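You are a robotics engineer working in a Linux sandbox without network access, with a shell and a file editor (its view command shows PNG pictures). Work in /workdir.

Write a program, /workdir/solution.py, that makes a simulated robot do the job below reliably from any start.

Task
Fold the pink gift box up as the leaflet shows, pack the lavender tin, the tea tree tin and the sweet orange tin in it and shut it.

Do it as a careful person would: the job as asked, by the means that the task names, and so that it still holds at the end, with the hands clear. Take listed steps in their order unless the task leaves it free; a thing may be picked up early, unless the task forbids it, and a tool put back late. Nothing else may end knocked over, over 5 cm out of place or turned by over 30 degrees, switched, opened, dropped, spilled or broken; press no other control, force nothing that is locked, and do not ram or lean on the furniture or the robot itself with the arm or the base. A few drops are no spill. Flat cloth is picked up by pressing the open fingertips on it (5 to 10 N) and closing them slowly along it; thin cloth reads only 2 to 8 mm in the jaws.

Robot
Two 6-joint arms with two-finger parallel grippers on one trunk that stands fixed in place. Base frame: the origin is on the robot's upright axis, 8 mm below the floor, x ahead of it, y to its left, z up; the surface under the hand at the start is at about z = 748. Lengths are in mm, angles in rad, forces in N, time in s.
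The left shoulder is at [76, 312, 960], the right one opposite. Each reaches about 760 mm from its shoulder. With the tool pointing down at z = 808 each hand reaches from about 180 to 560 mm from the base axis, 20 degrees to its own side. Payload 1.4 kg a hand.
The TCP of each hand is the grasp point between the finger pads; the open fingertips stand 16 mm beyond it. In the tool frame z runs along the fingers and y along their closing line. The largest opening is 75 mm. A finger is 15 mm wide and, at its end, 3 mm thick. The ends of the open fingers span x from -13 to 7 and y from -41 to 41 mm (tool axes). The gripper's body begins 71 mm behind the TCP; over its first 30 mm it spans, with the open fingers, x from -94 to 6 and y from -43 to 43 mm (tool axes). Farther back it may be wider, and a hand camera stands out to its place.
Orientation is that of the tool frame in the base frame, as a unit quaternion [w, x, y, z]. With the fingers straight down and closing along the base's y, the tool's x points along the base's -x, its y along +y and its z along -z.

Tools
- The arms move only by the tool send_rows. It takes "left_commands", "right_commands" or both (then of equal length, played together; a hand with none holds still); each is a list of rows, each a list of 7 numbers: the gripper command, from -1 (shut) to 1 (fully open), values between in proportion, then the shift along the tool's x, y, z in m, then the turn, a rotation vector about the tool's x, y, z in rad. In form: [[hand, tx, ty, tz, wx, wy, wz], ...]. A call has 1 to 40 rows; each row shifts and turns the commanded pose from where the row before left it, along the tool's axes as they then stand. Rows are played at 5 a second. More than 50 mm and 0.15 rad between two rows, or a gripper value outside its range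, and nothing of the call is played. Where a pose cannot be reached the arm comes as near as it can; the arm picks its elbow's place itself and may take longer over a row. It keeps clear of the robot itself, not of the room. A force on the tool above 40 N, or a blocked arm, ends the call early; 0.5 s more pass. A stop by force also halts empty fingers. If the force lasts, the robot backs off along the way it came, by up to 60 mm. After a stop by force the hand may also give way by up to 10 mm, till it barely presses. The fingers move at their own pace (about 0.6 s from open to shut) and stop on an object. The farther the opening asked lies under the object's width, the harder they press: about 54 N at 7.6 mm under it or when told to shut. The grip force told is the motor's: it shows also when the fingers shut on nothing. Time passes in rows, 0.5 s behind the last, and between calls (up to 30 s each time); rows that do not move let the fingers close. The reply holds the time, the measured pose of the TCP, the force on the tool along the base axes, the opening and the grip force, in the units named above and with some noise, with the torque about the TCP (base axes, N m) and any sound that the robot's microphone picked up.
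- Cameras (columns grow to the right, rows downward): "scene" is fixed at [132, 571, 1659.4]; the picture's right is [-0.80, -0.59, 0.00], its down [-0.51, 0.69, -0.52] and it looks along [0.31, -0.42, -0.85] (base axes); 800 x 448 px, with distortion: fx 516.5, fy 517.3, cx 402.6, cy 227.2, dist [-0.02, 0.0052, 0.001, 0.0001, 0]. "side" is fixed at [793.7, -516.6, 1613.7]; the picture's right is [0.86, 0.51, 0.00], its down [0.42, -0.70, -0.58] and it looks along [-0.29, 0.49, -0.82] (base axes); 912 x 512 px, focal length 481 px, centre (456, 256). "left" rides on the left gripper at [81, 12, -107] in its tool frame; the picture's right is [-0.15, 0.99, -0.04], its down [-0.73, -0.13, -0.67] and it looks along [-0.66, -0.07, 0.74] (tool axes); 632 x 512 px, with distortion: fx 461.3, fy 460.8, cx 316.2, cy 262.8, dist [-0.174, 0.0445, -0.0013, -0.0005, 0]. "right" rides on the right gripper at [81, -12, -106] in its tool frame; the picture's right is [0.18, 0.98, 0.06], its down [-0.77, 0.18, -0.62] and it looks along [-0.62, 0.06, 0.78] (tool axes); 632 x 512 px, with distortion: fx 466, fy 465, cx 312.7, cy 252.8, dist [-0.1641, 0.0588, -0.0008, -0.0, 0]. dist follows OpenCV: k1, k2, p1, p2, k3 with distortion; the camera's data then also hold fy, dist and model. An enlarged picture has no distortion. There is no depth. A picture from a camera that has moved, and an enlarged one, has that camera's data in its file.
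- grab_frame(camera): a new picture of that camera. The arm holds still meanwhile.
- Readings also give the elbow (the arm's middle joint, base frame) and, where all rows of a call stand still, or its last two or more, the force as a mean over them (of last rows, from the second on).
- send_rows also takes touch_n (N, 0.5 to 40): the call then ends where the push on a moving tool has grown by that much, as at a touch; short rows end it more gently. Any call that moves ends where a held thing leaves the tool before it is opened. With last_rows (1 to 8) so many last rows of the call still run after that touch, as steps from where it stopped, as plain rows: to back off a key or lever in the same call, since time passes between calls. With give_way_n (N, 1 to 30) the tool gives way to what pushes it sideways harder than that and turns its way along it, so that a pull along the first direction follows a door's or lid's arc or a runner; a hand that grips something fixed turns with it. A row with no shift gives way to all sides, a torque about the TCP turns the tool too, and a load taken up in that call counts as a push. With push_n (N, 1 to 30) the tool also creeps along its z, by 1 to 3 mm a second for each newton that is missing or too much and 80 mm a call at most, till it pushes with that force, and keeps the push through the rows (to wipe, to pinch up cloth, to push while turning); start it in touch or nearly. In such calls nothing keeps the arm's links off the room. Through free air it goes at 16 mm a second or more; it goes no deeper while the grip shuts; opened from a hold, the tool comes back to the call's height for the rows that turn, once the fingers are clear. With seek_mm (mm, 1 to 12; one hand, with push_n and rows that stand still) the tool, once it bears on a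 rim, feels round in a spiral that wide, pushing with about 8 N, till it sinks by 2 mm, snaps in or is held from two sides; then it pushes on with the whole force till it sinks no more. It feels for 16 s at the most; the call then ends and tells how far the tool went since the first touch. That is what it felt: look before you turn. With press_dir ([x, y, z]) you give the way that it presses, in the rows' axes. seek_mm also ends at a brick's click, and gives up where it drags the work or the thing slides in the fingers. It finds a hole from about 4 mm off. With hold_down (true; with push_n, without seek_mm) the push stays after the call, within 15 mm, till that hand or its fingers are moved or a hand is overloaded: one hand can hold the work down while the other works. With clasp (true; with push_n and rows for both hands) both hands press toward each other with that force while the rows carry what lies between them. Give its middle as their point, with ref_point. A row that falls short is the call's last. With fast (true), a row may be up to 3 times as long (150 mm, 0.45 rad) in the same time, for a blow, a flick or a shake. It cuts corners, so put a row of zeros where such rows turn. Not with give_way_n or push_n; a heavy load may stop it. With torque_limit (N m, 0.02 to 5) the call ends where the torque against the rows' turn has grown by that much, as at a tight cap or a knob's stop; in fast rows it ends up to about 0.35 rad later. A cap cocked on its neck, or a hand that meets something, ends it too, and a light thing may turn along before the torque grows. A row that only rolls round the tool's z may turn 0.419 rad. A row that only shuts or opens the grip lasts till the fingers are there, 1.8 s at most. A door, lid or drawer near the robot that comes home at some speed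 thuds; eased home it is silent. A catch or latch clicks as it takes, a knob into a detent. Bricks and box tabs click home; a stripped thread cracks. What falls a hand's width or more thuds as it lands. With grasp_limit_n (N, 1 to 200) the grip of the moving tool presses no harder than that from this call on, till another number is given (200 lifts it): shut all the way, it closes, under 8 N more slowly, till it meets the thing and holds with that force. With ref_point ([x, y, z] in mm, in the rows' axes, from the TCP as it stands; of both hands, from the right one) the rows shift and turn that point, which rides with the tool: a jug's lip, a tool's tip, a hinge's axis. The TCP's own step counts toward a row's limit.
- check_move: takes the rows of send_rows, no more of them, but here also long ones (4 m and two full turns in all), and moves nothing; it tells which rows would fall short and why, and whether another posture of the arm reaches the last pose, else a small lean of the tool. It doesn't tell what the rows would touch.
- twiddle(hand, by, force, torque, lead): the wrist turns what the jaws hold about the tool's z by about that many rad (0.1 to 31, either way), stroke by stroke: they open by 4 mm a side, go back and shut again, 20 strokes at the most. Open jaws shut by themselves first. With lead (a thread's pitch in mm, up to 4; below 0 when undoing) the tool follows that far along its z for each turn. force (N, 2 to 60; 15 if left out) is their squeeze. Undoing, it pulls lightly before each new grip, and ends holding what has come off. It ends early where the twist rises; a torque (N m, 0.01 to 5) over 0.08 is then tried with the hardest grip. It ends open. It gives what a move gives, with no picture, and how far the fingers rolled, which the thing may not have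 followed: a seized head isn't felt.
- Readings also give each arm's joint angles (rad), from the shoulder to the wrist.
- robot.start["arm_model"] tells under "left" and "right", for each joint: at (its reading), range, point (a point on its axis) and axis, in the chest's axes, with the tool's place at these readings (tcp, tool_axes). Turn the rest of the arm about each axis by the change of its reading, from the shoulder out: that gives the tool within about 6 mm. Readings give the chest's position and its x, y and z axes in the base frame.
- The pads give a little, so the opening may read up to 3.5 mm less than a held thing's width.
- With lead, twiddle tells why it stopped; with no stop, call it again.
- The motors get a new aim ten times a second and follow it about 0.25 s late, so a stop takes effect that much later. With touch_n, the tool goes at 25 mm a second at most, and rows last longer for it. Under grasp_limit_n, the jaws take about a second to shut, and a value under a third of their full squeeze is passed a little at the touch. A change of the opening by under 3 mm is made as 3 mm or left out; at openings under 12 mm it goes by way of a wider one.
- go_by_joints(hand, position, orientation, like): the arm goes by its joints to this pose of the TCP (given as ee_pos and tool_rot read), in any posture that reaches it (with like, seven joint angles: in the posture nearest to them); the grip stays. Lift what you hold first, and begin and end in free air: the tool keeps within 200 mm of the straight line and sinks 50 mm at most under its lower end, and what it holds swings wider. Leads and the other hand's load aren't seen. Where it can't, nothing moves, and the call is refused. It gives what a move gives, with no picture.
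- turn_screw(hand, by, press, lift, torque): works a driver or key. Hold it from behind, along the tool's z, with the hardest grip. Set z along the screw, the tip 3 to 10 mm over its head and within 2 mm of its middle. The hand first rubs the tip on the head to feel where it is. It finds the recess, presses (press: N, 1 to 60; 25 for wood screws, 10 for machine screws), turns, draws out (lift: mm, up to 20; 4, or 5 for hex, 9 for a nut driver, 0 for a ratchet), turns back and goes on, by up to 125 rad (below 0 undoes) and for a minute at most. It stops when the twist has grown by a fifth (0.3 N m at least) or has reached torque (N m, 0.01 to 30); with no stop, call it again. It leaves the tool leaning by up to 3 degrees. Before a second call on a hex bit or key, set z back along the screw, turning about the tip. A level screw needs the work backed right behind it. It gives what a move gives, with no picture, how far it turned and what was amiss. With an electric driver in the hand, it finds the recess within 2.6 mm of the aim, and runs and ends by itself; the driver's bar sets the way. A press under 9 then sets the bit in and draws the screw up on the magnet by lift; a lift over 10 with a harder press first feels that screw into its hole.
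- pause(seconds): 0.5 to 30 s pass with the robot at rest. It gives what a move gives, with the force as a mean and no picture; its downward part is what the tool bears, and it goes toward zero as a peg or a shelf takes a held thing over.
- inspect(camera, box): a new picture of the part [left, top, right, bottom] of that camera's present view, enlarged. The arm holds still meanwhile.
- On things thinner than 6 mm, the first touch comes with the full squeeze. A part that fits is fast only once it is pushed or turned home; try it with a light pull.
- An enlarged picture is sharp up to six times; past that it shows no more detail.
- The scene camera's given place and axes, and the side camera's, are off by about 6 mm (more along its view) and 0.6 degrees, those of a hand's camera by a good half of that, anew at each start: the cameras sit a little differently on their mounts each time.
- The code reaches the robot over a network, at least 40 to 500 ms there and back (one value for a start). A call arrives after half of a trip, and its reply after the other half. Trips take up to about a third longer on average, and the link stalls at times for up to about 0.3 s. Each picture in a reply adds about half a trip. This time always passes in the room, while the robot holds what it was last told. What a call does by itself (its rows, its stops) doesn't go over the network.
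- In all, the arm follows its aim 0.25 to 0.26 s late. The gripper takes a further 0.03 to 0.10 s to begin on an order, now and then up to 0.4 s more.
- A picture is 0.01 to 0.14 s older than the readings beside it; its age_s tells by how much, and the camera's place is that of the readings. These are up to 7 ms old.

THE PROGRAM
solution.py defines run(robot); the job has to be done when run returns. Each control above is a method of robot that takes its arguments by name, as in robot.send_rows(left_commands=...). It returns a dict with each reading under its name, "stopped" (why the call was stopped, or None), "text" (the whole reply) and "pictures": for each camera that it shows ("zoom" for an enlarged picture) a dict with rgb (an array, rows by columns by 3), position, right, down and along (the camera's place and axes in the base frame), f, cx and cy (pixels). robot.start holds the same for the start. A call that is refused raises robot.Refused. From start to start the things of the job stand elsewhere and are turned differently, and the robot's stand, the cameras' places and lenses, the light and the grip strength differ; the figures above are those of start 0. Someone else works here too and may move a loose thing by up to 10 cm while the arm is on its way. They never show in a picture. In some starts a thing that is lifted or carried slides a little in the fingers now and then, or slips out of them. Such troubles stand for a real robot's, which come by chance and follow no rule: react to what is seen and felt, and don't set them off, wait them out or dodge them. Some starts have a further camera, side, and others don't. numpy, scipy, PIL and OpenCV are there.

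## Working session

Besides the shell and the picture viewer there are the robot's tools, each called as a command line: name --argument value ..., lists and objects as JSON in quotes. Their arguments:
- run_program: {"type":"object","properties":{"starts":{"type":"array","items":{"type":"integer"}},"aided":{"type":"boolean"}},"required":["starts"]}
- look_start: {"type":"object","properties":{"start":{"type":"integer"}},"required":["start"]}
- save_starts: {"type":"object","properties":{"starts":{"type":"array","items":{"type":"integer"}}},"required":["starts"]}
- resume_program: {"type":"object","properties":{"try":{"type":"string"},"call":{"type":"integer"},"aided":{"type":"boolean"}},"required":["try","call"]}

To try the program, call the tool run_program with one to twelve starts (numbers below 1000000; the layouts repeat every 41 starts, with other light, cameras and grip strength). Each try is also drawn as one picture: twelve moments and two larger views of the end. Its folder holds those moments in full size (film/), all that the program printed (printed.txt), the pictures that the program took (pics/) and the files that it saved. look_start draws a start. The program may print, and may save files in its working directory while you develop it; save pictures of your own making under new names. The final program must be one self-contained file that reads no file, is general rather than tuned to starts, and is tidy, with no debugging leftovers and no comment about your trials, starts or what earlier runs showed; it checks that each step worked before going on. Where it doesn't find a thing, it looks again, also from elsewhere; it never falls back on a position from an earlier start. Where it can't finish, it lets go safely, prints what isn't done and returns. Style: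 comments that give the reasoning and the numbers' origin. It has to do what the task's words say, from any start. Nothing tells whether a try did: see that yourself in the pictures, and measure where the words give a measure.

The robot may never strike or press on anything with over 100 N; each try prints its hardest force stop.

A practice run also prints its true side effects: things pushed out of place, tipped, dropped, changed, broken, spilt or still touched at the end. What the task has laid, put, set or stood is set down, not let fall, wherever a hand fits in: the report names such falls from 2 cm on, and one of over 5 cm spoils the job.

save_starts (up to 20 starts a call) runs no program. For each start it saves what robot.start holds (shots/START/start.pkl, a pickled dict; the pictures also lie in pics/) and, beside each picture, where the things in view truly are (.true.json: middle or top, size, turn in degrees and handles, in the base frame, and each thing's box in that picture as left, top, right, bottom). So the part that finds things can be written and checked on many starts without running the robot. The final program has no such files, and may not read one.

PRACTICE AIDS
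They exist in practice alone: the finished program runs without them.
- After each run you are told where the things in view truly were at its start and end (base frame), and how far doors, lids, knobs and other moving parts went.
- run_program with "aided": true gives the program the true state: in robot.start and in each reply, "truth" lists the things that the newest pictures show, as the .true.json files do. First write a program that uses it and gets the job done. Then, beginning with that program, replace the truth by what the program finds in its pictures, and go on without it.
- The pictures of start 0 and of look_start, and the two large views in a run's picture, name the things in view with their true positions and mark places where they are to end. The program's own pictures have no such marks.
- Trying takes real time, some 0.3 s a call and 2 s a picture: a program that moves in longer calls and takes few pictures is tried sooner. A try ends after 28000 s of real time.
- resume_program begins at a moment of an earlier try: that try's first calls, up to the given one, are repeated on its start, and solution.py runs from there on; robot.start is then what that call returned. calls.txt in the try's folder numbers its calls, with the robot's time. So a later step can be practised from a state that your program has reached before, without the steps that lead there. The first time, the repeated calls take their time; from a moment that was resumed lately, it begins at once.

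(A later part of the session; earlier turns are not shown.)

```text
truly, parts that move: pink gift box right side turns from 90 (shut) to 0 (open) degrees: 0 at the start, 0 to 149.1 on the way, 89.8 at the end; pink gift box right back ear turns from 90 (shut) to 0 (open) degrees: 0 at the start, -30.3 to 138.3 on the way, 89.4 at the end; pink gift box right front ear turns from 90 (shut) to 0 (open) degrees: -0 at the start, -29.8 to 138.1 on the way, 89.6 at the end; pink gift box front wall turns from 90 (shut) to 0 (open) degrees: -0 at the start, -2.1 to 90.9 on the way, 89.4 at the end; pink gift box back wall turns from 90 (shut) to 0 (open) degrees: -0 at the start, -0.9 to 90.6 on the way, 87.2 at the end; pink gift box wall top turns from 90 (shut) to 0 (open) degrees: -0 at the start, -0.1 to 98.8 on the way, 86.8 at the end; pink gift box right lid wing turns from 90 (shut) to 0 (open) degrees: 0 at the start, 0 to 156.5 on the way, 91.1 at the end; pink gift box inner wall turns from 90 (shut) to 0 (open) degrees: -0 at the start, -0 to 109.8 on the way, 92.3 at the end
The box is folded, packed and shut.

start 23: the program ran to its end; ended at 2330 s after 1241 calls; force stops 0; side effects: none; picture: runs/101_start23/film.png
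truly, at the start (base frame, mm): pink gift box middle [398.0, -242.0, 741.0], turned 158.0 degrees; lavender tin middle [535.0, -17.0, 753.0], turned 134.0 degrees; pink gift box inside top [398.0, -243.0, 742.0], turned 158.0 degrees; tea tree tin middle [403.0, 82.0, 753.0], turned 103.0 degrees; sweet orange tin middle [454.0, 26.0, 753.0], turned 103.0 degrees; pink gift box right side middle [286.0, -197.0, 741.0], turned to 0.0 degrees (shut 90.0, open 0.0); pink gift box right back ear middle [255.0, -276.0, 741.0], turned to 0.0 degrees (shut 90.0, open 0.0); pink gift box back wall middle [366.0, -321.0, 741.0], turned to -0.0 degrees (shut 90.0, open 0.0); pink gift box right front ear middle [319.0, -116.0, 741.0], turned to -0.0 degrees (shut 90.0, open 0.0); pink gift box front wall middle [430.0, -162.0, 741.0], turned to -0.0 degrees (shut 90.0, open 0.0); pink gift box right lid wing middle [234.0, -358.0, 741.0], turned to 0.0 degrees (shut 90.0, open 0.0); pink gift box wall top middle [440.0, -136.0, 741.0], turned to -0.0 degrees (shut 90.0, open 0.0); pink gift box lid middle [336.0, -396.0, 741.0], turned to -0.0 degrees (shut 90.0, open 0.0); pink gift box inner wall middle [450.0, -111.0, 741.0], turned to -0.0 degrees (shut 90.0, open 0.0); pink gift box left side middle [510.0, -286.0, 741.0], turned to 0.0 degrees (shut 90.0, open 0.0); pink gift box left back ear middle [478.0, -365.0, 741.0], turned to 0.0 degrees (shut 90.0, open 0.0)
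truly, at the end (base frame, mm): pink gift box middle [388.0, -137.0, 741.0], turned 178.0 degrees; lavender tin middle [447.0, -143.0, 751.0], turned 125.0 degrees; pink gift box inside top [388.0, -139.0, 742.0], turned 178.0 degrees; tea tree tin middle [332.0, -140.0, 751.0], turned 147.0 degrees; sweet orange tin middle [391.0, -142.0, 751.0], turned 165.0 degrees; pink gift box right back ear middle [316.0, -193.0, 765.0], turned to 89.4 degrees (shut 90.0, open 0.0); pink gift box back wall middle [386.0, -200.0, 765.0], turned to 87.4 degrees (shut 90.0, open 0.0); pink gift box lid middle [388.0, -144.0, 789.0], turned to 92.7 degrees (shut 90.0, open 0.0); pink gift box left back ear middle [455.0, -198.0, 765.0], turned to 89.4 degrees (shut 90.0, open 0.0); pink gift box right lid wing middle [297.0, -138.0, 771.0], turned to 92.0 degrees (shut 90.0, open 0.0); pink gift box right side middle [292.0, -134.0, 765.0], turned to 89.9 degrees (shut 90.0, open 0.0); pink gift box left lid wing middle [480.0, -145.0, 771.0], turned to 88.4 degrees (shut 90.0, open 0.0); pink gift box wall top middle [390.0, -79.0, 789.0], turned to 88.6 degrees (shut 90.0, open 0.0); pink gift box left side middle [485.0, -141.0, 765.0], turned to 89.7 degrees (shut 90.0, open 0.0); pink gift box lid flap middle [390.0, -87.0, 769.0], turned to 86.9 degrees (shut 90.0, open 0.0); pink gift box right front ear middle [323.0, -76.0, 765.0], turned to 89.6 degrees (shut 90.0, open 0.0)
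truly, parts that move: pink gift box right side turns from 90 (shut) to 0 (open) degrees: 0 at the start, 0 to 150.2 on the way, 89.9 at the end; pink gift box right back ear turns from 90 (shut) to 0 (open) degrees: 0 at the start, -39.6 to 137.9 on the way, 89.4 at the end; pink gift box back wall turns from 90 (shut) to 0 (open) degrees: -0 at the start, -1.6 to 90.6 on the way, 87.4 at the end; pink gift box right front ear turns from 90 (shut) to 0 (open) degrees: -0 at the start, -39.5 to 147.8 on the way, 89.6 at the end; pink gift box front wall turns from 90 (shut) to 0 (open) degrees: -0 at the start, -1.9 to 90.8 on the way, 89.4 at the end; pink gift box right lid wing turns from 90 (shut) to 0 (open) degrees: 0 at the start, 0 to 157.6 on the way, 92 at the end; pink gift box wall top turns from 90 (shut) to 0 (open) degrees: -0 at the start, -0.1 to 98.5 on the way, 88.6 at the end; pink gift box lid turns from 90 (shut) to 0 (open) degrees: -0 at the start, -0.3 to 92.8 on the way, 92.7 at the end
The box is folded, packed and shut.

start 24: the program ran to its end; ended at 2471 s after 1340 calls; force stops 0; side effects: none; picture: runs/101_start24/film.png
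truly, at the start (base frame, mm): pink gift box middle [441.0, -138.0, 742.0], turned 173.0 degrees; lavender tin middle [414.0, 180.0, 754.0], turned -53.0 degrees; pink gift box inside top [441.0, -139.0, 744.0], turned 173.0 degrees; tea tree tin middle [491.0, 149.0, 754.0], turned -17.0 degrees; sweet orange tin middle [354.0, 228.0, 754.0], turned -83.0 degrees; tin tray middle [422.0, 176.0, 746.0], turned 62.0 degrees; pink gift box right side middle [321.0, -122.0, 742.0], turned to 0.0 degrees (shut 90.0, open 0.0); pink gift box inner wall middle [459.0, 1.0, 742.0], turned to -0.0 degrees (shut 90.0, open 0.0); pink gift box right front ear middle [333.0, -36.0, 742.0], turned to -0.0 degrees (shut 90.0, open 0.0); pink gift box right back ear middle [311.0, -207.0, 742.0], turned to 0.0 degrees (shut 90.0, open 0.0); pink gift box wall top middle [455.0, -25.0, 742.0], turned to -0.0 degrees (shut 90.0, open 0.0); pink gift box front wall middle [452.0, -52.0, 742.0], turned to -0.0 degrees (shut 90.0, open 0.0); pink gift box right lid wing middle [311.0, -291.0, 742.0], turned to 0.0 degrees (shut 90.0, open 0.0); pink gift box back wall middle [430.0, -223.0, 742.0], turned to -0.0 degrees (shut 90.0, open 0.0); pink gift box lid middle [420.0, -303.0, 742.0], turned to -0.0 degrees (shut 90.0, open 0.0); pink gift box left front ear middle [572.0, -66.0, 742.0], turned to -0.0 degrees (shut 90.0, open 0.0)
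truly, at the end (base frame, mm): pink gift box middle [367.0, -38.0, 742.0], turned 178.0 degrees; lavender tin middle [424.0, -45.0, 752.0], turned -3.0 degrees; pink gift box inside top [367.0, -40.0, 744.0], turned 178.0 degrees; tea tree tin middle [310.0, -40.0, 752.0], turned 100.0 degrees; sweet orange tin middle [367.0, -43.0, 752.0], turned 33.0 degrees; tin tray middle [422.0, 176.0, 746.0], turned 62.0 degrees; pink gift box back wall middle [365.0, -101.0, 766.0], turned to 87.3 degrees (shut 90.0, open 0.0); pink gift box right back ear middle [296.0, -94.0, 766.0], turned to 89.4 degrees (shut 90.0, open 0.0); pink gift box left back ear middle [435.0, -99.0, 766.0], turned to 89.4 degrees (shut 90.0, open 0.0); pink gift box lid middle [367.0, -46.0, 790.0], turned to 92.6 degrees (shut 90.0, open 0.0); pink gift box right lid wing middle [275.0, -39.0, 773.0], turned to 90.1 degrees (shut 90.0, open 0.0); pink gift box right side middle [271.0, -35.0, 766.0], turned to 90.1 degrees (shut 90.0, open 0.0); pink gift box wall top middle [370.0, 20.0, 790.0], turned to 87.9 degrees (shut 90.0, open 0.0); pink gift box left lid wing middle [459.0, -46.0, 773.0], turned to 90.2 degrees (shut 90.0, open 0.0); pink gift box front wall middle [370.0, 23.0, 766.0], turned to 89.4 degrees (shut 90.0, open 0.0); pink gift box left side middle [464.0, -42.0, 766.0], turned to 90.1 degrees (shut 90.0, open 0.0)
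truly, parts that move: pink gift box right side turns from 90 (shut) to 0 (open) degrees: 0 at the start, 0 to 155.4 on the way, 90.1 at the end; pink gift box inner wall turns from 90 (shut) to 0 (open) degrees: -0 at the start, -0 to 110.6 on the way, 91.3 at the end; pink gift box right front ear turns from 90 (shut) to 0 (open) degrees: -0 at the start, -53.8 to 147.6 on the way, 89.6 at the end; pink gift box right back ear turns from 90 (shut) to 0 (open) degrees: 0 at the start, -54.2 to 137 on the way, 89.4 at the end; pink gift box wall top turns from 90 (shut) to 0 (open) degrees: -0 at the start, -0.1 to 98.4 on the way, 87.9 at the end; pink gift box front wall turns from 90 (shut) to 0 (open) degrees: -0 at the start, -1.7 to 90.8 on the way, 89.4 at the end; pink gift box right lid wing turns from 90 (shut) to 0 (open) degrees: 0 at the start, 0 to 154.8 on the way, 90.1 at the end; pink gift box back wall turns from 90 (shut) to 0 (open) degrees: -0 at the start, -1.3 to 90.6 on the way, 87.3 at the end
The box is folded, packed and shut.

start 25: the program ran to its end; ended at 2198 s after 1273 calls; force stops 0; side effects: none; picture: runs/101_start25/film.png
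truly, at the start (base frame, mm): pink gift box middle [371.0, 14.0, 742.0], turned 177.0 degrees; lavender tin middle [300.0, 384.0, 754.0], turned 88.0 degrees; pink gift box inside top [371.0, 12.0, 743.0], turned 177.0 degrees; tea tree tin middle [468.0, 324.0, 754.0], turned 172.0 degrees; sweet orange tin middle [416.0, 361.0, 754.0], turned 35.0 degrees; pink gift box right side middle [250.0, 21.0, 742.0], turned to 0.0 degrees (shut 90.0, open 0.0); pink gift box right back ear middle [245.0, -64.0, 742.0], turned to 0.0 degrees (shut 90.0, open 0.0); pink gift box right front ear middle [256.0, 108.0, 742.0], turned to -0.0 degrees (shut 90.0, open 0.0); pink gift box back wall middle [366.0, -72.0, 742.0], turned to -0.0 degrees (shut 90.0, open 0.0); pink gift box front wall middle [376.0, 99.0, 742.0], turned to -0.0 degrees (shut 90.0, open 0.0); pink gift box right lid wing middle [251.0, -149.0, 742.0], turned to 0.0 degrees (shut 90.0, open 0.0); pink gift box wall top middle [378.0, 126.0, 742.0], turned to -0.0 degrees (shut 90.0, open 0.0); pink gift box inner wall middle [379.0, 153.0, 742.0], turned to -0.0 degrees (shut 90.0, open 0.0); pink gift box lid middle [361.0, -152.0, 742.0], turned to -0.0 degrees (shut 90.0, open 0.0); tin tray middle [405.0, 354.0, 746.0], turned -98.0 degrees; pink gift box left side middle [491.0, 6.0, 742.0], turned to 0.0 degrees (shut 90.0, open 0.0)
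truly, at the end (base frame, mm): pink gift box middle [388.0, -77.0, 742.0], turned 178.0 degrees; lavender tin middle [443.0, -83.0, 752.0], turned -48.0 degrees; pink gift box inside top [388.0, -78.0, 743.0], turned 178.0 degrees; tea tree tin middle [331.0, -78.0, 752.0], turned -127.0 degrees; sweet orange tin middle [391.0, -81.0, 752.0], turned 125.0 degrees; tin tray middle [405.0, 354.0, 746.0], turned -98.0 degrees; pink gift box right back ear middle [316.0, -132.0, 766.0], turned to 89.4 degrees (shut 90.0, open 0.0); pink gift box back wall middle [385.0, -139.0, 766.0], turned to 87.2 degrees (shut 90.0, open 0.0); pink gift box left back ear middle [455.0, -138.0, 766.0], turned to 89.4 degrees (shut 90.0, open 0.0); pink gift box lid middle [387.0, -84.0, 791.0], turned to 91.3 degrees (shut 90.0, open 0.0); pink gift box right lid wing middle [296.0, -77.0, 774.0], turned to 89.8 degrees (shut 90.0, open 0.0); pink gift box right side middle [291.0, -73.0, 766.0], turned to 90.2 degrees (shut 90.0, open 0.0); box leaflet middle [669.0, 442.0, 873.0], turned -83.0 degrees; pink gift box left lid wing middle [480.0, -84.0, 774.0], turned to 88.3 degrees (shut 90.0, open 0.0); pink gift box left side middle [484.0, -80.0, 766.0], turned to 90.0 degrees (shut 90.0, open 0.0); pink gift box wall top middle [390.0, -18.0, 790.0], turned to 87.6 degrees (shut 90.0, open 0.0)
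truly, parts that move: pink gift box right side turns from 90 (shut) to 0 (open) degrees: 0 at the start, 0 to 156.4 on the way, 90.2 at the end; pink gift box right back ear turns from 90 (shut) to 0 (open) degrees: 0 at the start, -58.4 to 146.9 on the way, 89.4 at the end; pink gift box right front ear turns from 90 (shut) to 0 (open) degrees: -0 at the start, -58.1 to 136.7 on the way, 89.6 at the end; pink gift box back wall turns from 90 (shut) to 0 (open) degrees: -0 at the start, -0.3 to 90.6 on the way, 87.2 at the end; pink gift box front wall turns from 90 (shut) to 0 (open) degrees: -0 at the start, -3 to 91.2 on the way, 89.4 at the end; pink gift box right lid wing turns from 90 (shut) to 0 (open) degrees: 0 at the start, 0 to 155.8 on the way, 89.8 at the end; pink gift box wall top turns from 90 (shut) to 0 (open) degrees: -0 at the start, -0.1 to 98.3 on the way, 87.6 at the end; pink gift box inner wall turns from 90 (shut) to 0 (open) degrees: -0 at the start, -0 to 110.5 on the way, 91.5 at the end
The box is folded, packed and shut.

start 26: the program ran to its end; ended at 2446 s after 1389 calls; force stops 0; side effects: none; picture: runs/101_start26/film.png
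truly, at the start (base frame, mm): pink gift box middle [472.0, -34.0, 747.0], turned -162.0 degrees; lavender tin middle [446.0, 315.0, 759.0], turned -82.0 degrees; pink gift box inside top [472.0, -36.0, 749.0], turned -162.0 degrees; tea tree tin middle [356.0, 269.0, 759.0], turned -174.0 degrees; sweet orange tin middle [519.0, 314.0, 759.0], turned -32.0 degrees; pink gift box right front ear middle [330.0, 11.0, 747.0], turned to -0.0 degrees (shut 90.0, open 0.0); pink gift box right side middle [357.0, -72.0, 747.0], turned to 0.0 degrees (shut 90.0, open 0.0); pink gift box right back ear middle [384.0, -153.0, 747.0], turned to 0.0 degrees (shut 90.0, open 0.0); pink gift box front wall middle [445.0, 47.0, 747.0], turned to -0.0 degrees (shut 90.0, open 0.0); pink gift box wall top middle [436.0, 73.0, 747.0], turned to -0.0 degrees (shut 90.0, open 0.0); pink gift box inner wall middle [428.0, 99.0, 747.0], turned to -0.0 degrees (shut 90.0, open 0.0); pink gift box back wall middle [499.0, -116.0, 747.0], turned to -0.0 degrees (shut 90.0, open 0.0); pink gift box right lid wing middle [421.0, -229.0, 747.0], turned to 0.0 degrees (shut 90.0, open 0.0); pink gift box lid middle [524.0, -192.0, 747.0], turned to -0.0 degrees (shut 90.0, open 0.0); pink gift box left front ear middle [558.0, 87.0, 747.0], turned to -0.0 degrees (shut 90.0, open 0.0); pink gift box left side middle [586.0, 4.0, 747.0], turned to 0.0 degrees (shut 90.0, open 0.0)
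truly, at the end (base frame, mm): pink gift box middle [409.0, -80.0, 747.0], turned 177.0 degrees; lavender tin middle [465.0, -87.0, 757.0], turned -84.0 degrees; pink gift box inside top [409.0, -82.0, 749.0], turned 177.0 degrees; tea tree tin middle [353.0, -83.0, 757.0], turned -71.0 degrees; sweet orange tin middle [408.0, -85.0, 757.0], turned 39.0 degrees; tin tray middle [456.0, 297.0, 751.0], turned 116.0 degrees; pink gift box right back ear middle [337.0, -135.0, 771.0], turned to 89.4 degrees (shut 90.0, open 0.0); pink gift box back wall middle [406.0, -143.0, 772.0], turned to 87.2 degrees (shut 90.0, open 0.0); pink gift box left back ear middle [476.0, -141.0, 771.0], turned to 89.4 degrees (shut 90.0, open 0.0); pink gift box lid middle [409.0, -87.0, 797.0], turned to 90.8 degrees (shut 90.0, open 0.0); pink gift box right lid wing middle [317.0, -80.0, 780.0], turned to 91.0 degrees (shut 90.0, open 0.0); pink gift box right side middle [312.0, -76.0, 772.0], turned to 90.0 degrees (shut 90.0, open 0.0); pink gift box left lid wing middle [500.0, -88.0, 780.0], turned to 91.6 degrees (shut 90.0, open 0.0); pink gift box left side middle [505.0, -84.0, 772.0], turned to 89.9 degrees (shut 90.0, open 0.0); pink gift box wall top middle [411.0, -21.0, 796.0], turned to 87.3 degrees (shut 90.0, open 0.0); pink gift box lid flap middle [411.0, -30.0, 780.0], turned to 88.5 degrees (shut 90.0, open 0.0)
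truly, parts that move: pink gift box right front ear turns from 90 (shut) to 0 (open) degrees: -0 at the start, -47.6 to 137.6 on the way, 89.6 at the end; pink gift box right side turns from 90 (shut) to 0 (open) degrees: 0 at the start, 0 to 154 on the way, 90 at the end; pink gift box right back ear turns from 90 (shut) to 0 (open) degrees: 0 at the start, -48 to 157.3 on the way, 89.4 at the end; pink gift box front wall turns from 90 (shut) to 0 (open) degrees: -0 at the start, -2.2 to 90.6 on the way, 89.4 at the end; pink gift box wall top turns from 90 (shut) to 0 (open) degrees: -0 at the start, -0.1 to 96.9 on the way, 87.3 at the end; pink gift box inner wall turns from 90 (shut) to 0 (open) degrees: -0 at the start, -0 to 110.1 on the way, 91.8 at the end; pink gift box back wall turns from 90 (shut) to 0 (open) degrees: -0 at the start, -1.6 to 90.6 on the way, 87.2 at the end; pink gift box right lid wing turns from 90 (shut) to 0 (open) degrees: 0 at the start, 0 to 156.5 on the way, 91 at the end
The box is folded, packed and shut.

start 27: the program ran to its end; ended at 2027 s after 1243 calls; force stops 0; side effects: none; picture: runs/101_start27/film.png
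truly, at the start (base frame, mm): pink gift box middle [502.0, -124.0, 750.0], turned 148.0 degrees; lavender tin middle [388.0, 259.0, 762.0], turned 135.0 degrees; pink gift box inside top [501.0, -126.0, 751.0], turned 148.0 degrees; tea tree tin middle [444.0, 197.0, 762.0], turned 144.0 degrees; sweet orange tin middle [526.0, 112.0, 762.0], turned 67.0 degrees; pink gift box right back ear middle [354.0, -134.0, 750.0], turned to 0.0 degrees (shut 90.0, open 0.0); pink gift box right side middle [399.0, -61.0, 750.0], turned to 0.0 degrees (shut 90.0, open 0.0); pink gift box right lid wing middle [320.0, -211.0, 750.0], turned to 0.0 degrees (shut 90.0, open 0.0); pink gift box right front ear middle [445.0, 13.0, 750.0], turned to -0.0 degrees (shut 90.0, open 0.0); pink gift box back wall middle [457.0, -197.0, 750.0], turned to -0.0 degrees (shut 90.0, open 0.0); pink gift box lid middle [414.0, -266.0, 750.0], turned to -0.0 degrees (shut 90.0, open 0.0); pink gift box front wall middle [547.0, -51.0, 750.0], turned to -0.0 degrees (shut 90.0, open 0.0); pink gift box wall top middle [561.0, -28.0, 750.0], turned to -0.0 degrees (shut 90.0, open 0.0); tin tray middle [465.0, 188.0, 754.0], turned -133.0 degrees; pink gift box lid flap middle [375.0, -331.0, 750.0], turned to 0.0 degrees (shut 90.0, open 0.0); pink gift box inner wall middle [575.0, -5.0, 750.0], turned to -0.0 degrees (shut 90.0, open 0.0)
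truly, at the end (base frame, mm): pink gift box middle [383.0, -72.0, 750.0], turned 178.0 degrees; lavender tin middle [438.0, -77.0, 760.0], turned -107.0 degrees; pink gift box inside top [383.0, -74.0, 751.0], turned 178.0 degrees; tea tree tin middle [325.0, -75.0, 760.0], turned -106.0 degrees; sweet orange tin middle [382.0, -76.0, 760.0], turned 174.0 degrees; pink gift box right back ear middle [311.0, -128.0, 774.0], turned to 89.4 degrees (shut 90.0, open 0.0); pink gift box back wall middle [380.0, -135.0, 774.0], turned to 87.2 degrees (shut 90.0, open 0.0); tin tray middle [465.0, 188.0, 754.0], turned -133.0 degrees; pink gift box left back ear middle [450.0, -133.0, 774.0], turned to 89.4 degrees (shut 90.0, open 0.0); pink gift box lid middle [382.0, -80.0, 799.0], turned to 91.4 degrees (shut 90.0, open 0.0); pink gift box right lid wing middle [290.0, -73.0, 782.0], turned to 89.2 degrees (shut 90.0, open 0.0); pink gift box right side middle [286.0, -68.0, 774.0], turned to 89.9 degrees (shut 90.0, open 0.0); pink gift box left lid wing middle [474.0, -80.0, 782.0], turned to 91.1 degrees (shut 90.0, open 0.0); pink gift box left side middle [479.0, -76.0, 774.0], turned to 89.4 degrees (shut 90.0, open 0.0); pink gift box wall top middle [385.0, -14.0, 798.0], turned to 87.5 degrees (shut 90.0, open 0.0); pink gift box lid flap middle [385.0, -22.0, 781.0], turned to 88.0 degrees (shut 90.0, open 0.0)
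truly, parts that move: pink gift box right back ear turns from 90 (shut) to 0 (open) degrees: 0 at the start, -45.8 to 137.1 on the way, 89.4 at the end; pink gift box right side turns from 90 (shut) to 0 (open) degrees: 0 at the start, 0 to 153 on the way, 89.9 at the end; pink gift box right lid wing turns from 90 (shut) to 0 (open) degrees: 0 at the start, 0 to 154.2 on the way, 89.2 at the end; pink gift box right front ear turns from 90 (shut) to 0 (open) degrees: -0 at the start, -45.4 to 147.6 on the way, 89.6 at the end; pink gift box back wall turns from 90 (shut) to 0 (open) degrees: -0 at the start, -0.6 to 90.6 on the way, 87.2 at the end; pink gift box lid turns from 90 (shut) to 0 (open) degrees: -0 at the start, -0.2 to 91.5 on the way, 91.4 at the end; pink gift box front wall turns from 90 (shut) to 0 (open) degrees: -0 at the start, -2.1 to 91.3 on the way, 89.4 at the end; pink gift box wall top turns from 90 (shut) to 0 (open) degrees: -0 at the start, -0.1 to 97.4 on the way, 87.5 at the end
The box is folded, packed and shut.

start 28: the program ran to its end; ended at 1882 s after 1195 calls; force stops 0; side effects: none; picture: runs/101_start28/film.png
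truly, at the start (base frame, mm): pink gift box middle [373.0, -198.0, 743.0], turned -162.0 degrees; lavender tin middle [467.0, 31.0, 755.0], turned -159.0 degrees; pink gift box inside top [373.0, -200.0, 745.0], turned -162.0 degrees; tea tree tin middle [439.0, 204.0, 755.0], turned 34.0 degrees; sweet orange tin middle [467.0, 113.0, 755.0], turned -27.0 degrees; pink gift box right front ear middle [231.0, -154.0, 743.0], turned to -0.0 degrees (shut 90.0, open 0.0); pink gift box front wall middle [346.0, -117.0, 743.0], turned to -0.0 degrees (shut 90.0, open 0.0); pink gift box right side middle [258.0, -237.0, 743.0], turned to 0.0 degrees (shut 90.0, open 0.0); pink gift box wall top middle [337.0, -91.0, 743.0], turned to -0.0 degrees (shut 90.0, open 0.0); pink gift box inner wall middle [329.0, -66.0, 743.0], turned to -0.0 degrees (shut 90.0, open 0.0); pink gift box right back ear middle [285.0, -317.0, 743.0], turned to 0.0 degrees (shut 90.0, open 0.0); pink gift box back wall middle [400.0, -280.0, 743.0], turned to -0.0 degrees (shut 90.0, open 0.0); pink gift box left front ear middle [460.0, -77.0, 743.0], turned to -0.0 degrees (shut 90.0, open 0.0); pink gift box left side middle [487.0, -160.0, 743.0], turned to 0.0 degrees (shut 90.0, open 0.0); pink gift box right lid wing middle [322.0, -393.0, 743.0], turned to 0.0 degrees (shut 90.0, open 0.0); pink gift box lid middle [425.0, -356.0, 743.0], turned to -0.0 degrees (shut 90.0, open 0.0)
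truly, at the end (base frame, mm): pink gift box middle [389.0, -90.0, 743.0], turned 175.0 degrees; lavender tin middle [445.0, -100.0, 753.0], turned 148.0 degrees; pink gift box inside top [389.0, -92.0, 745.0], turned 175.0 degrees; tea tree tin middle [331.0, -86.0, 753.0], turned 143.0 degrees; sweet orange tin middle [391.0, -91.0, 753.0], turned 97.0 degrees; pink gift box right back ear middle [314.0, -141.0, 767.0], turned to 89.4 degrees (shut 90.0, open 0.0); pink gift box back wall middle [383.0, -152.0, 767.0], turned to 87.2 degrees (shut 90.0, open 0.0); pink gift box left back ear middle [453.0, -155.0, 767.0], turned to 89.4 degrees (shut 90.0, open 0.0); pink gift box lid middle [388.0, -97.0, 793.0], turned to 90.6 degrees (shut 90.0, open 0.0); pink gift box right lid wing middle [296.0, -85.0, 776.0], turned to 87.8 degrees (shut 90.0, open 0.0); pink gift box right side middle [293.0, -81.0, 767.0], turned to 90.0 degrees (shut 90.0, open 0.0); tin tray middle [468.0, 134.0, 747.0], turned 10.0 degrees; pink gift box left lid wing middle [480.0, -103.0, 776.0], turned to 90.2 degrees (shut 90.0, open 0.0); pink gift box left side middle [485.0, -99.0, 767.0], turned to 90.0 degrees (shut 90.0, open 0.0); pink gift box wall top middle [394.0, -32.0, 791.0], turned to 89.4 degrees (shut 90.0, open 0.0); pink gift box lid flap middle [394.0, -40.0, 776.0], turned to 88.6 degrees (shut 90.0, open 0.0)
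truly, parts that move: pink gift box right front ear turns from 90 (shut) to 0 (open) degrees: -0 at the start, -44.2 to 138 on the way, 89.6 at the end; pink gift box front wall turns from 90 (shut) to 0 (open) degrees: -0 at the start, -2.4 to 90.7 on the way, 89.4 at the end; pink gift box right side turns from 90 (shut) to 0 (open) degrees: 0 at the start, 0 to 153 on the way, 90 at the end; pink gift box wall top turns from 90 (shut) to 0 (open) degrees: -0 at the start, -0.1 to 97.2 on the way, 89.4 at the end; pink gift box inner wall turns from 90 (shut) to 0 (open) degrees: -0 at the start, -0 to 109.3 on the way, 89.7 at the end; pink gift box right back ear turns from 90 (shut) to 0 (open) degrees: 0 at the start, -44.6 to 138.1 on the way, 89.4 at the end; pink gift box back wall turns from 90 (shut) to 0 (open) degrees: -0 at the start, -0.4 to 90.6 on the way, 87.2 at the end; pink gift box left front ear turns from 90 (shut) to 0 (open) degrees: -0 at the start, -39.8 to 146.5 on the way, 89.6 at the end
The box is folded, packed and shut.

start 29: the program ran to its end; ended at 2029 s after 1253 calls; force stops 0; side effects: none; picture: runs/101_start29/film.png
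truly, at the start (base frame, mm): pink gift box middle [396.0, -225.0, 748.0], turned 162.0 degrees; lavender tin middle [366.0, 203.0, 760.0], turned -3.0 degrees; pink gift box inside top [396.0, -226.0, 750.0], turned 162.0 degrees; tea tree tin middle [339.0, 34.0, 760.0], turned -95.0 degrees; sweet orange tin middle [356.0, 94.0, 760.0], turned -16.0 degrees; pink gift box right side middle [281.0, -187.0, 748.0], turned to 0.0 degrees (shut 90.0, open 0.0); pink gift box right back ear middle [255.0, -268.0, 748.0], turned to 0.0 degrees (shut 90.0, open 0.0); pink gift box back wall middle [369.0, -306.0, 748.0], turned to -0.0 degrees (shut 90.0, open 0.0); tin tray middle [365.0, 111.0, 752.0], turned 169.0 degrees; pink gift box right front ear middle [309.0, -104.0, 748.0], turned to -0.0 degrees (shut 90.0, open 0.0); pink gift box right lid wing middle [239.0, -351.0, 748.0], turned to 0.0 degrees (shut 90.0, open 0.0); pink gift box front wall middle [423.0, -143.0, 748.0], turned to -0.0 degrees (shut 90.0, open 0.0); pink gift box lid middle [344.0, -383.0, 748.0], turned to -0.0 degrees (shut 90.0, open 0.0); pink gift box wall top middle [432.0, -117.0, 748.0], turned to -0.0 degrees (shut 90.0, open 0.0); pink gift box inner wall middle [440.0, -92.0, 748.0], turned to -0.0 degrees (shut 90.0, open 0.0); pink gift box left side middle [511.0, -263.0, 748.0], turned to 0.0 degrees (shut 90.0, open 0.0)
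truly, at the end (base frame, mm): pink gift box middle [382.0, -134.0, 748.0], turned 178.0 degrees; lavender tin middle [441.0, -139.0, 758.0], turned -38.0 degrees; pink gift box inside top [382.0, -136.0, 750.0], turned 178.0 degrees; tea tree tin middle [324.0, -137.0, 758.0], turned -173.0 degrees; sweet orange tin middle [381.0, -139.0, 758.0], turned 33.0 degrees; pink gift box right back ear middle [310.0, -190.0, 772.0], turned to 89.4 degrees (shut 90.0, open 0.0); pink gift box back wall middle [380.0, -197.0, 773.0], turned to 87.3 degrees (shut 90.0, open 0.0); pink gift box lid middle [382.0, -141.0, 796.0], turned to 92.6 degrees (shut 90.0, open 0.0); pink gift box left back ear middle [450.0, -195.0, 773.0], turned to 89.4 degrees (shut 90.0, open 0.0); pink gift box right lid wing middle [290.0, -135.0, 779.0], turned to 89.0 degrees (shut 90.0, open 0.0); pink gift box right side middle [286.0, -130.0, 773.0], turned to 89.8 degrees (shut 90.0, open 0.0); tin tray middle [365.0, 111.0, 752.0], turned 169.0 degrees; pink gift box left lid wing middle [474.0, -142.0, 779.0], turned to 89.5 degrees (shut 90.0, open 0.0); pink gift box left side middle [479.0, -138.0, 773.0], turned to 89.6 degrees (shut 90.0, open 0.0); pink gift box wall top middle [385.0, -76.0, 796.0], turned to 91.0 degrees (shut 90.0, open 0.0); pink gift box lid flap middle [384.0, -84.0, 777.0], turned to 87.0 degrees (shut 90.0, open 0.0)
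truly, parts that move: pink gift box right side turns from 90 (shut) to 0 (open) degrees: 0 at the start, 0 to 149.5 on the way, 89.8 at the end; pink gift box right back ear turns from 90 (shut) to 0 (open) degrees: 0 at the start, -32.4 to 137.9 on the way, 89.4 at the end; pink gift box back wall turns from 90 (shut) to 0 (open) degrees: -0 at the start, -0.3 to 90.6 on the way, 87.3 at the end; pink gift box right front ear turns from 90 (shut) to 0 (open) degrees: -0 at the start, -31.9 to 138.4 on the way, 89.6 at the end; pink gift box right lid wing turns from 90 (shut) to 0 (open) degrees: 0 at the start, 0 to 153.7 on the way, 89 at the end; pink gift box front wall turns from 90 (shut) to 0 (open) degrees: -0 at the start, -2.7 to 91.4 on the way, 89.4 at the end; pink gift box lid turns from 90 (shut) to 0 (open) degrees: -0 at the start, -0.1 to 92.9 on the way, 92.6 at the end; pink gift box wall top turns from 90 (shut) to 0 (open) degrees: -0 at the start, -0.1 to 98.1 on the way, 91 at the end
The box is folded, packed and shut.

start 30: the program ran to its end; ended at 2058 s after 1331 calls; force stops 0; side effects: none; picture: runs/101_start30/film.png
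truly, at the start (base frame, mm): pink gift box middle [514.0, 38.0, 748.0], turned -155.0 degrees; lavender tin middle [613.0, 450.0, 760.0], turned 21.0 degrees; pink gift box inside top [515.0, 36.0, 749.0], turned -155.0 degrees; tea tree tin middle [558.0, 360.0, 760.0], turned 95.0 degrees; sweet orange tin middle [488.0, 320.0, 760.0], turned -29.0 degrees; pink gift box right side middle [405.0, -14.0, 748.0], turned to 0.0 degrees (shut 90.0, open 0.0); pink gift box right front ear middle [368.0, 65.0, 748.0], turned to -0.0 degrees (shut 90.0, open 0.0); pink gift box right back ear middle [442.0, -91.0, 748.0], turned to 0.0 degrees (shut 90.0, open 0.0); pink gift box right lid wing middle [487.0, -162.0, 748.0], turned to 0.0 degrees (shut 90.0, open 0.0); pink gift box front wall middle [478.0, 115.0, 748.0], turned to -0.0 degrees (shut 90.0, open 0.0); pink gift box wall top middle [466.0, 140.0, 748.0], turned to -0.0 degrees (shut 90.0, open 0.0); pink gift box inner wall middle [455.0, 164.0, 748.0], turned to -0.0 degrees (shut 90.0, open 0.0); pink gift box back wall middle [551.0, -40.0, 748.0], turned to -0.0 degrees (shut 90.0, open 0.0); pink gift box lid middle [585.0, -113.0, 748.0], turned to -0.0 degrees (shut 90.0, open 0.0); pink gift box lid flap middle [618.0, -182.0, 748.0], turned to 0.0 degrees (shut 90.0, open 0.0); pink gift box left side middle [624.0, 89.0, 748.0], turned to 0.0 degrees (shut 90.0, open 0.0)
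truly, at the end (base frame, mm): pink gift box middle [444.0, -41.0, 748.0], turned 179.0 degrees; lavender tin middle [501.0, -47.0, 758.0], turned -36.0 degrees; pink gift box inside top [444.0, -43.0, 749.0], turned 179.0 degrees; tea tree tin middle [386.0, -45.0, 758.0], turned 10.0 degrees; sweet orange tin middle [443.0, -43.0, 758.0], turned 75.0 degrees; tin tray middle [566.0, 383.0, 752.0], turned 127.0 degrees; pink gift box right back ear middle [373.0, -98.0, 772.0], turned to 89.4 degrees (shut 90.0, open 0.0); pink gift box back wall middle [442.0, -104.0, 772.0], turned to 87.3 degrees (shut 90.0, open 0.0); pink gift box right lid wing middle [352.0, -43.0, 779.0], turned to 90.5 degrees (shut 90.0, open 0.0); pink gift box right side middle [347.0, -39.0, 772.0], turned to 89.9 degrees (shut 90.0, open 0.0); pink gift box lid middle [444.0, -49.0, 797.0], turned to 91.6 degrees (shut 90.0, open 0.0); pink gift box left back ear middle [512.0, -102.0, 772.0], turned to 89.4 degrees (shut 90.0, open 0.0); pink gift box right front ear middle [378.0, 19.0, 772.0], turned to 89.6 degrees (shut 90.0, open 0.0); pink gift box wall top middle [445.0, 17.0, 796.0], turned to 85.2 degrees (shut 90.0, open 0.0); pink gift box front wall middle [446.0, 20.0, 772.0], turned to 89.4 degrees (shut 90.0, open 0.0)
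truly, parts that move: pink gift box right side turns from 90 (shut) to 0 (open) degrees: 0 at the start, 0 to 151.4 on the way, 89.9 at the end; pink gift box right front ear turns from 90 (shut) to 0 (open) degrees: -0 at the start, -39.2 to 138.1 on the way, 89.6 at the end; pink gift box right back ear turns from 90 (shut) to 0 (open) degrees: 0 at the start, -39.6 to 138.1 on the way, 89.4 at the end; pink gift box right lid wing turns from 90 (shut) to 0 (open) degrees: 0 at the start, 0 to 156.3 on the way, 90.5 at the end; pink gift box front wall turns from 90 (shut) to 0 (open) degrees: -0 at the start, -2.3 to 90.8 on the way, 89.4 at the end; pink gift box wall top turns from 90 (shut) to 0 (open) degrees: -0 at the start, -0 to 97.5 on the way, 85.2 at the end; pink gift box inner wall turns from 90 (shut) to 0 (open) degrees: -0 at the start, -0 to 110 on the way, 93.9 at the end; pink gift box back wall turns from 90 (shut) to 0 (open) degrees: -0 at the start, -2.3 to 90.6 on the way, 87.3 at the end
The box is folded, packed and shut.

start 31: the program ran to its end; ended at 2100 s after 1344 calls; force stops 0; side effects: none; picture: runs/101_start31/film.png
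truly, at the start (base frame, mm): pink gift box middle [457.0, -137.0, 739.0], turned 158.0 degrees; lavender tin middle [362.0, 190.0, 751.0], turned 51.0 degrees; pink gift box inside top [456.0, -139.0, 740.0], turned 158.0 degrees; tea tree tin middle [519.0, 239.0, 751.0], turned 47.0 degrees; sweet orange tin middle [445.0, 207.0, 751.0], turned -171.0 degrees; pink gift box right side middle [345.0, -93.0, 739.0], turned to 0.0 degrees (shut 90.0, open 0.0); pink gift box right front ear middle [377.0, -12.0, 739.0], turned to -0.0 degrees (shut 90.0, open 0.0); pink gift box right back ear middle [313.0, -172.0, 739.0], turned to 0.0 degrees (shut 90.0, open 0.0); tin tray middle [446.0, 221.0, 743.0], turned -58.0 degrees; pink gift box front wall middle [489.0, -58.0, 739.0], turned to -0.0 degrees (shut 90.0, open 0.0); pink gift box back wall middle [425.0, -217.0, 739.0], turned to -0.0 degrees (shut 90.0, open 0.0); pink gift box wall top middle [499.0, -32.0, 739.0], turned to -0.0 degrees (shut 90.0, open 0.0); pink gift box right lid wing middle [293.0, -254.0, 739.0], turned to 0.0 degrees (shut 90.0, open 0.0); pink gift box inner wall middle [509.0, -7.0, 739.0], turned to -0.0 degrees (shut 90.0, open 0.0); pink gift box lid middle [395.0, -292.0, 739.0], turned to -0.0 degrees (shut 90.0, open 0.0); pink gift box left side middle [569.0, -182.0, 739.0], turned to 0.0 degrees (shut 90.0, open 0.0)
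truly, at the end (base frame, mm): pink gift box middle [359.0, -71.0, 739.0], turned 178.0 degrees; lavender tin middle [418.0, -78.0, 749.0], turned 70.0 degrees; pink gift box inside top [359.0, -73.0, 740.0], turned 178.0 degrees; tea tree tin middle [301.0, -73.0, 749.0], turned 118.0 degrees; sweet orange tin middle [361.0, -75.0, 749.0], turned -58.0 degrees; tin tray middle [446.0, 221.0, 743.0], turned -58.0 degrees; pink gift box back wall middle [357.0, -134.0, 763.0], turned to 87.2 degrees (shut 90.0, open 0.0); pink gift box right back ear middle [287.0, -127.0, 763.0], turned to 89.4 degrees (shut 90.0, open 0.0); pink gift box left back ear middle [426.0, -132.0, 763.0], turned to 89.4 degrees (shut 90.0, open 0.0); pink gift box lid middle [359.0, -78.0, 788.0], turned to 91.2 degrees (shut 90.0, open 0.0); pink gift box right lid wing middle [267.0, -72.0, 771.0], turned to 89.1 degrees (shut 90.0, open 0.0); pink gift box right side middle [263.0, -67.0, 763.0], turned to 90.4 degrees (shut 90.0, open 0.0); pink gift box left lid wing middle [450.0, -79.0, 771.0], turned to 91.7 degrees (shut 90.0, open 0.0); pink gift box left side middle [455.0, -75.0, 763.0], turned to 89.9 degrees (shut 90.0, open 0.0); box leaflet middle [712.0, 370.0, 870.0], turned -78.0 degrees; pink gift box wall top middle [361.0, -13.0, 787.0], turned to 87.1 degrees (shut 90.0, open 0.0)
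truly, parts that move: pink gift box right side turns from 90 (shut) to 0 (open) degrees: 0 at the start, 0 to 153.3 on the way, 90.4 at the end; pink gift box right front ear turns from 90 (shut) to 0 (open) degrees: -0 at the start, -53.8 to 136.8 on the way, 89.6 at the end; pink gift box right back ear turns from 90 (shut) to 0 (open) degrees: 0 at the start, -53.7 to 146.3 on the way, 89.4 at the end; pink gift box front wall turns from 90 (shut) to 0 (open) degrees: -0 at the start, -4 to 90.8 on the way, 89.4 at the end; pink gift box back wall turns from 90 (shut) to 0 (open) degrees: -0 at the start, -1.4 to 90.6 on the way, 87.2 at the end; pink gift box wall top turns from 90 (shut) to 0 (open) degrees: -0 at the start, -0 to 98.1 on the way, 87.1 at the end; pink gift box right lid wing turns from 90 (shut) to 0 (open) degrees: 0 at the start, 0 to 153.9 on the way, 89.1 at the end; pink gift box inner wall turns from 90 (shut) to 0 (open) degrees: -0 at the start, -0 to 110.6 on the way, 92 at the end
The box is folded, packed and shut.
```

View /workdir/runs/101_start21/film.png

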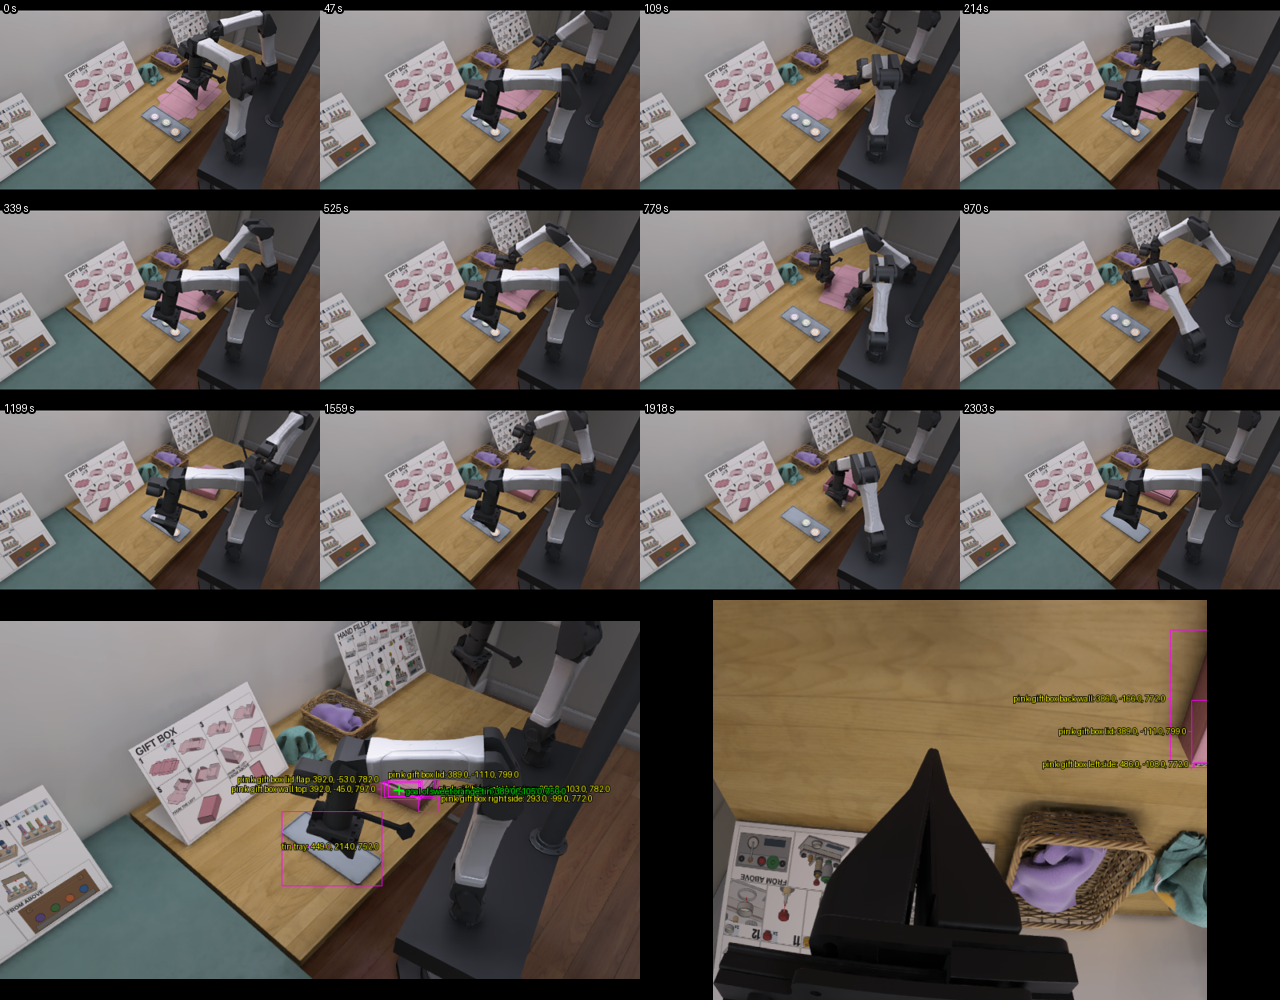

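```bash
cd /workdir; ls runs/101_start21 runs/101_start21/film; df -h /workdir | tail -1
```

```text
runs/101_start21:
calls.txt
film
film.png
pics
printed.txt
solution.py

runs/101_start21/film:
00_0s.png
01_47s.png
02_109s.png
03_214s.png
04_339s.png
05_525s.png
06_779s.png
07_970s.png
08_1199s.png
09_1559s.png
10_1918s.png
11_2303s.png
/dev/vda        252G   22G   60G  27% /
```

```bash
cd /workdir; cat > dev/ends.py <<'E'
import sys,glob,re
from PIL import Image, ImageDraw
runs=sorted(glob.glob(f'/workdir/runs/{sys.argv[1]}_*')); W=Image.new('RGB',(4*360,3*292))
for k,r in enumerate(runs):
    fs=sorted([f for f in glob.glob(r+'/pics/*') if re.search(r'(left|right)\.(png|jpg)$',f)],key=lambda f:int(re.search(r'/(\d+)_[a-z]+\.',f)[1]))
    i=Image.open(fs[-1]).convert('RGB').resize((360,292)); ImageDraw.Draw(i).text((4,4),r.split('_')[-1]+' '+fs[-1].split('/')[-1],fill=(255,255,0)); W.paste(i,(k%4*360,k//4*292))
W.save('/workdir/pics/w.png')
E
python3 dev/ends.py 101; ls runs/101_start21/pics | wc -l
```

```text
348
```

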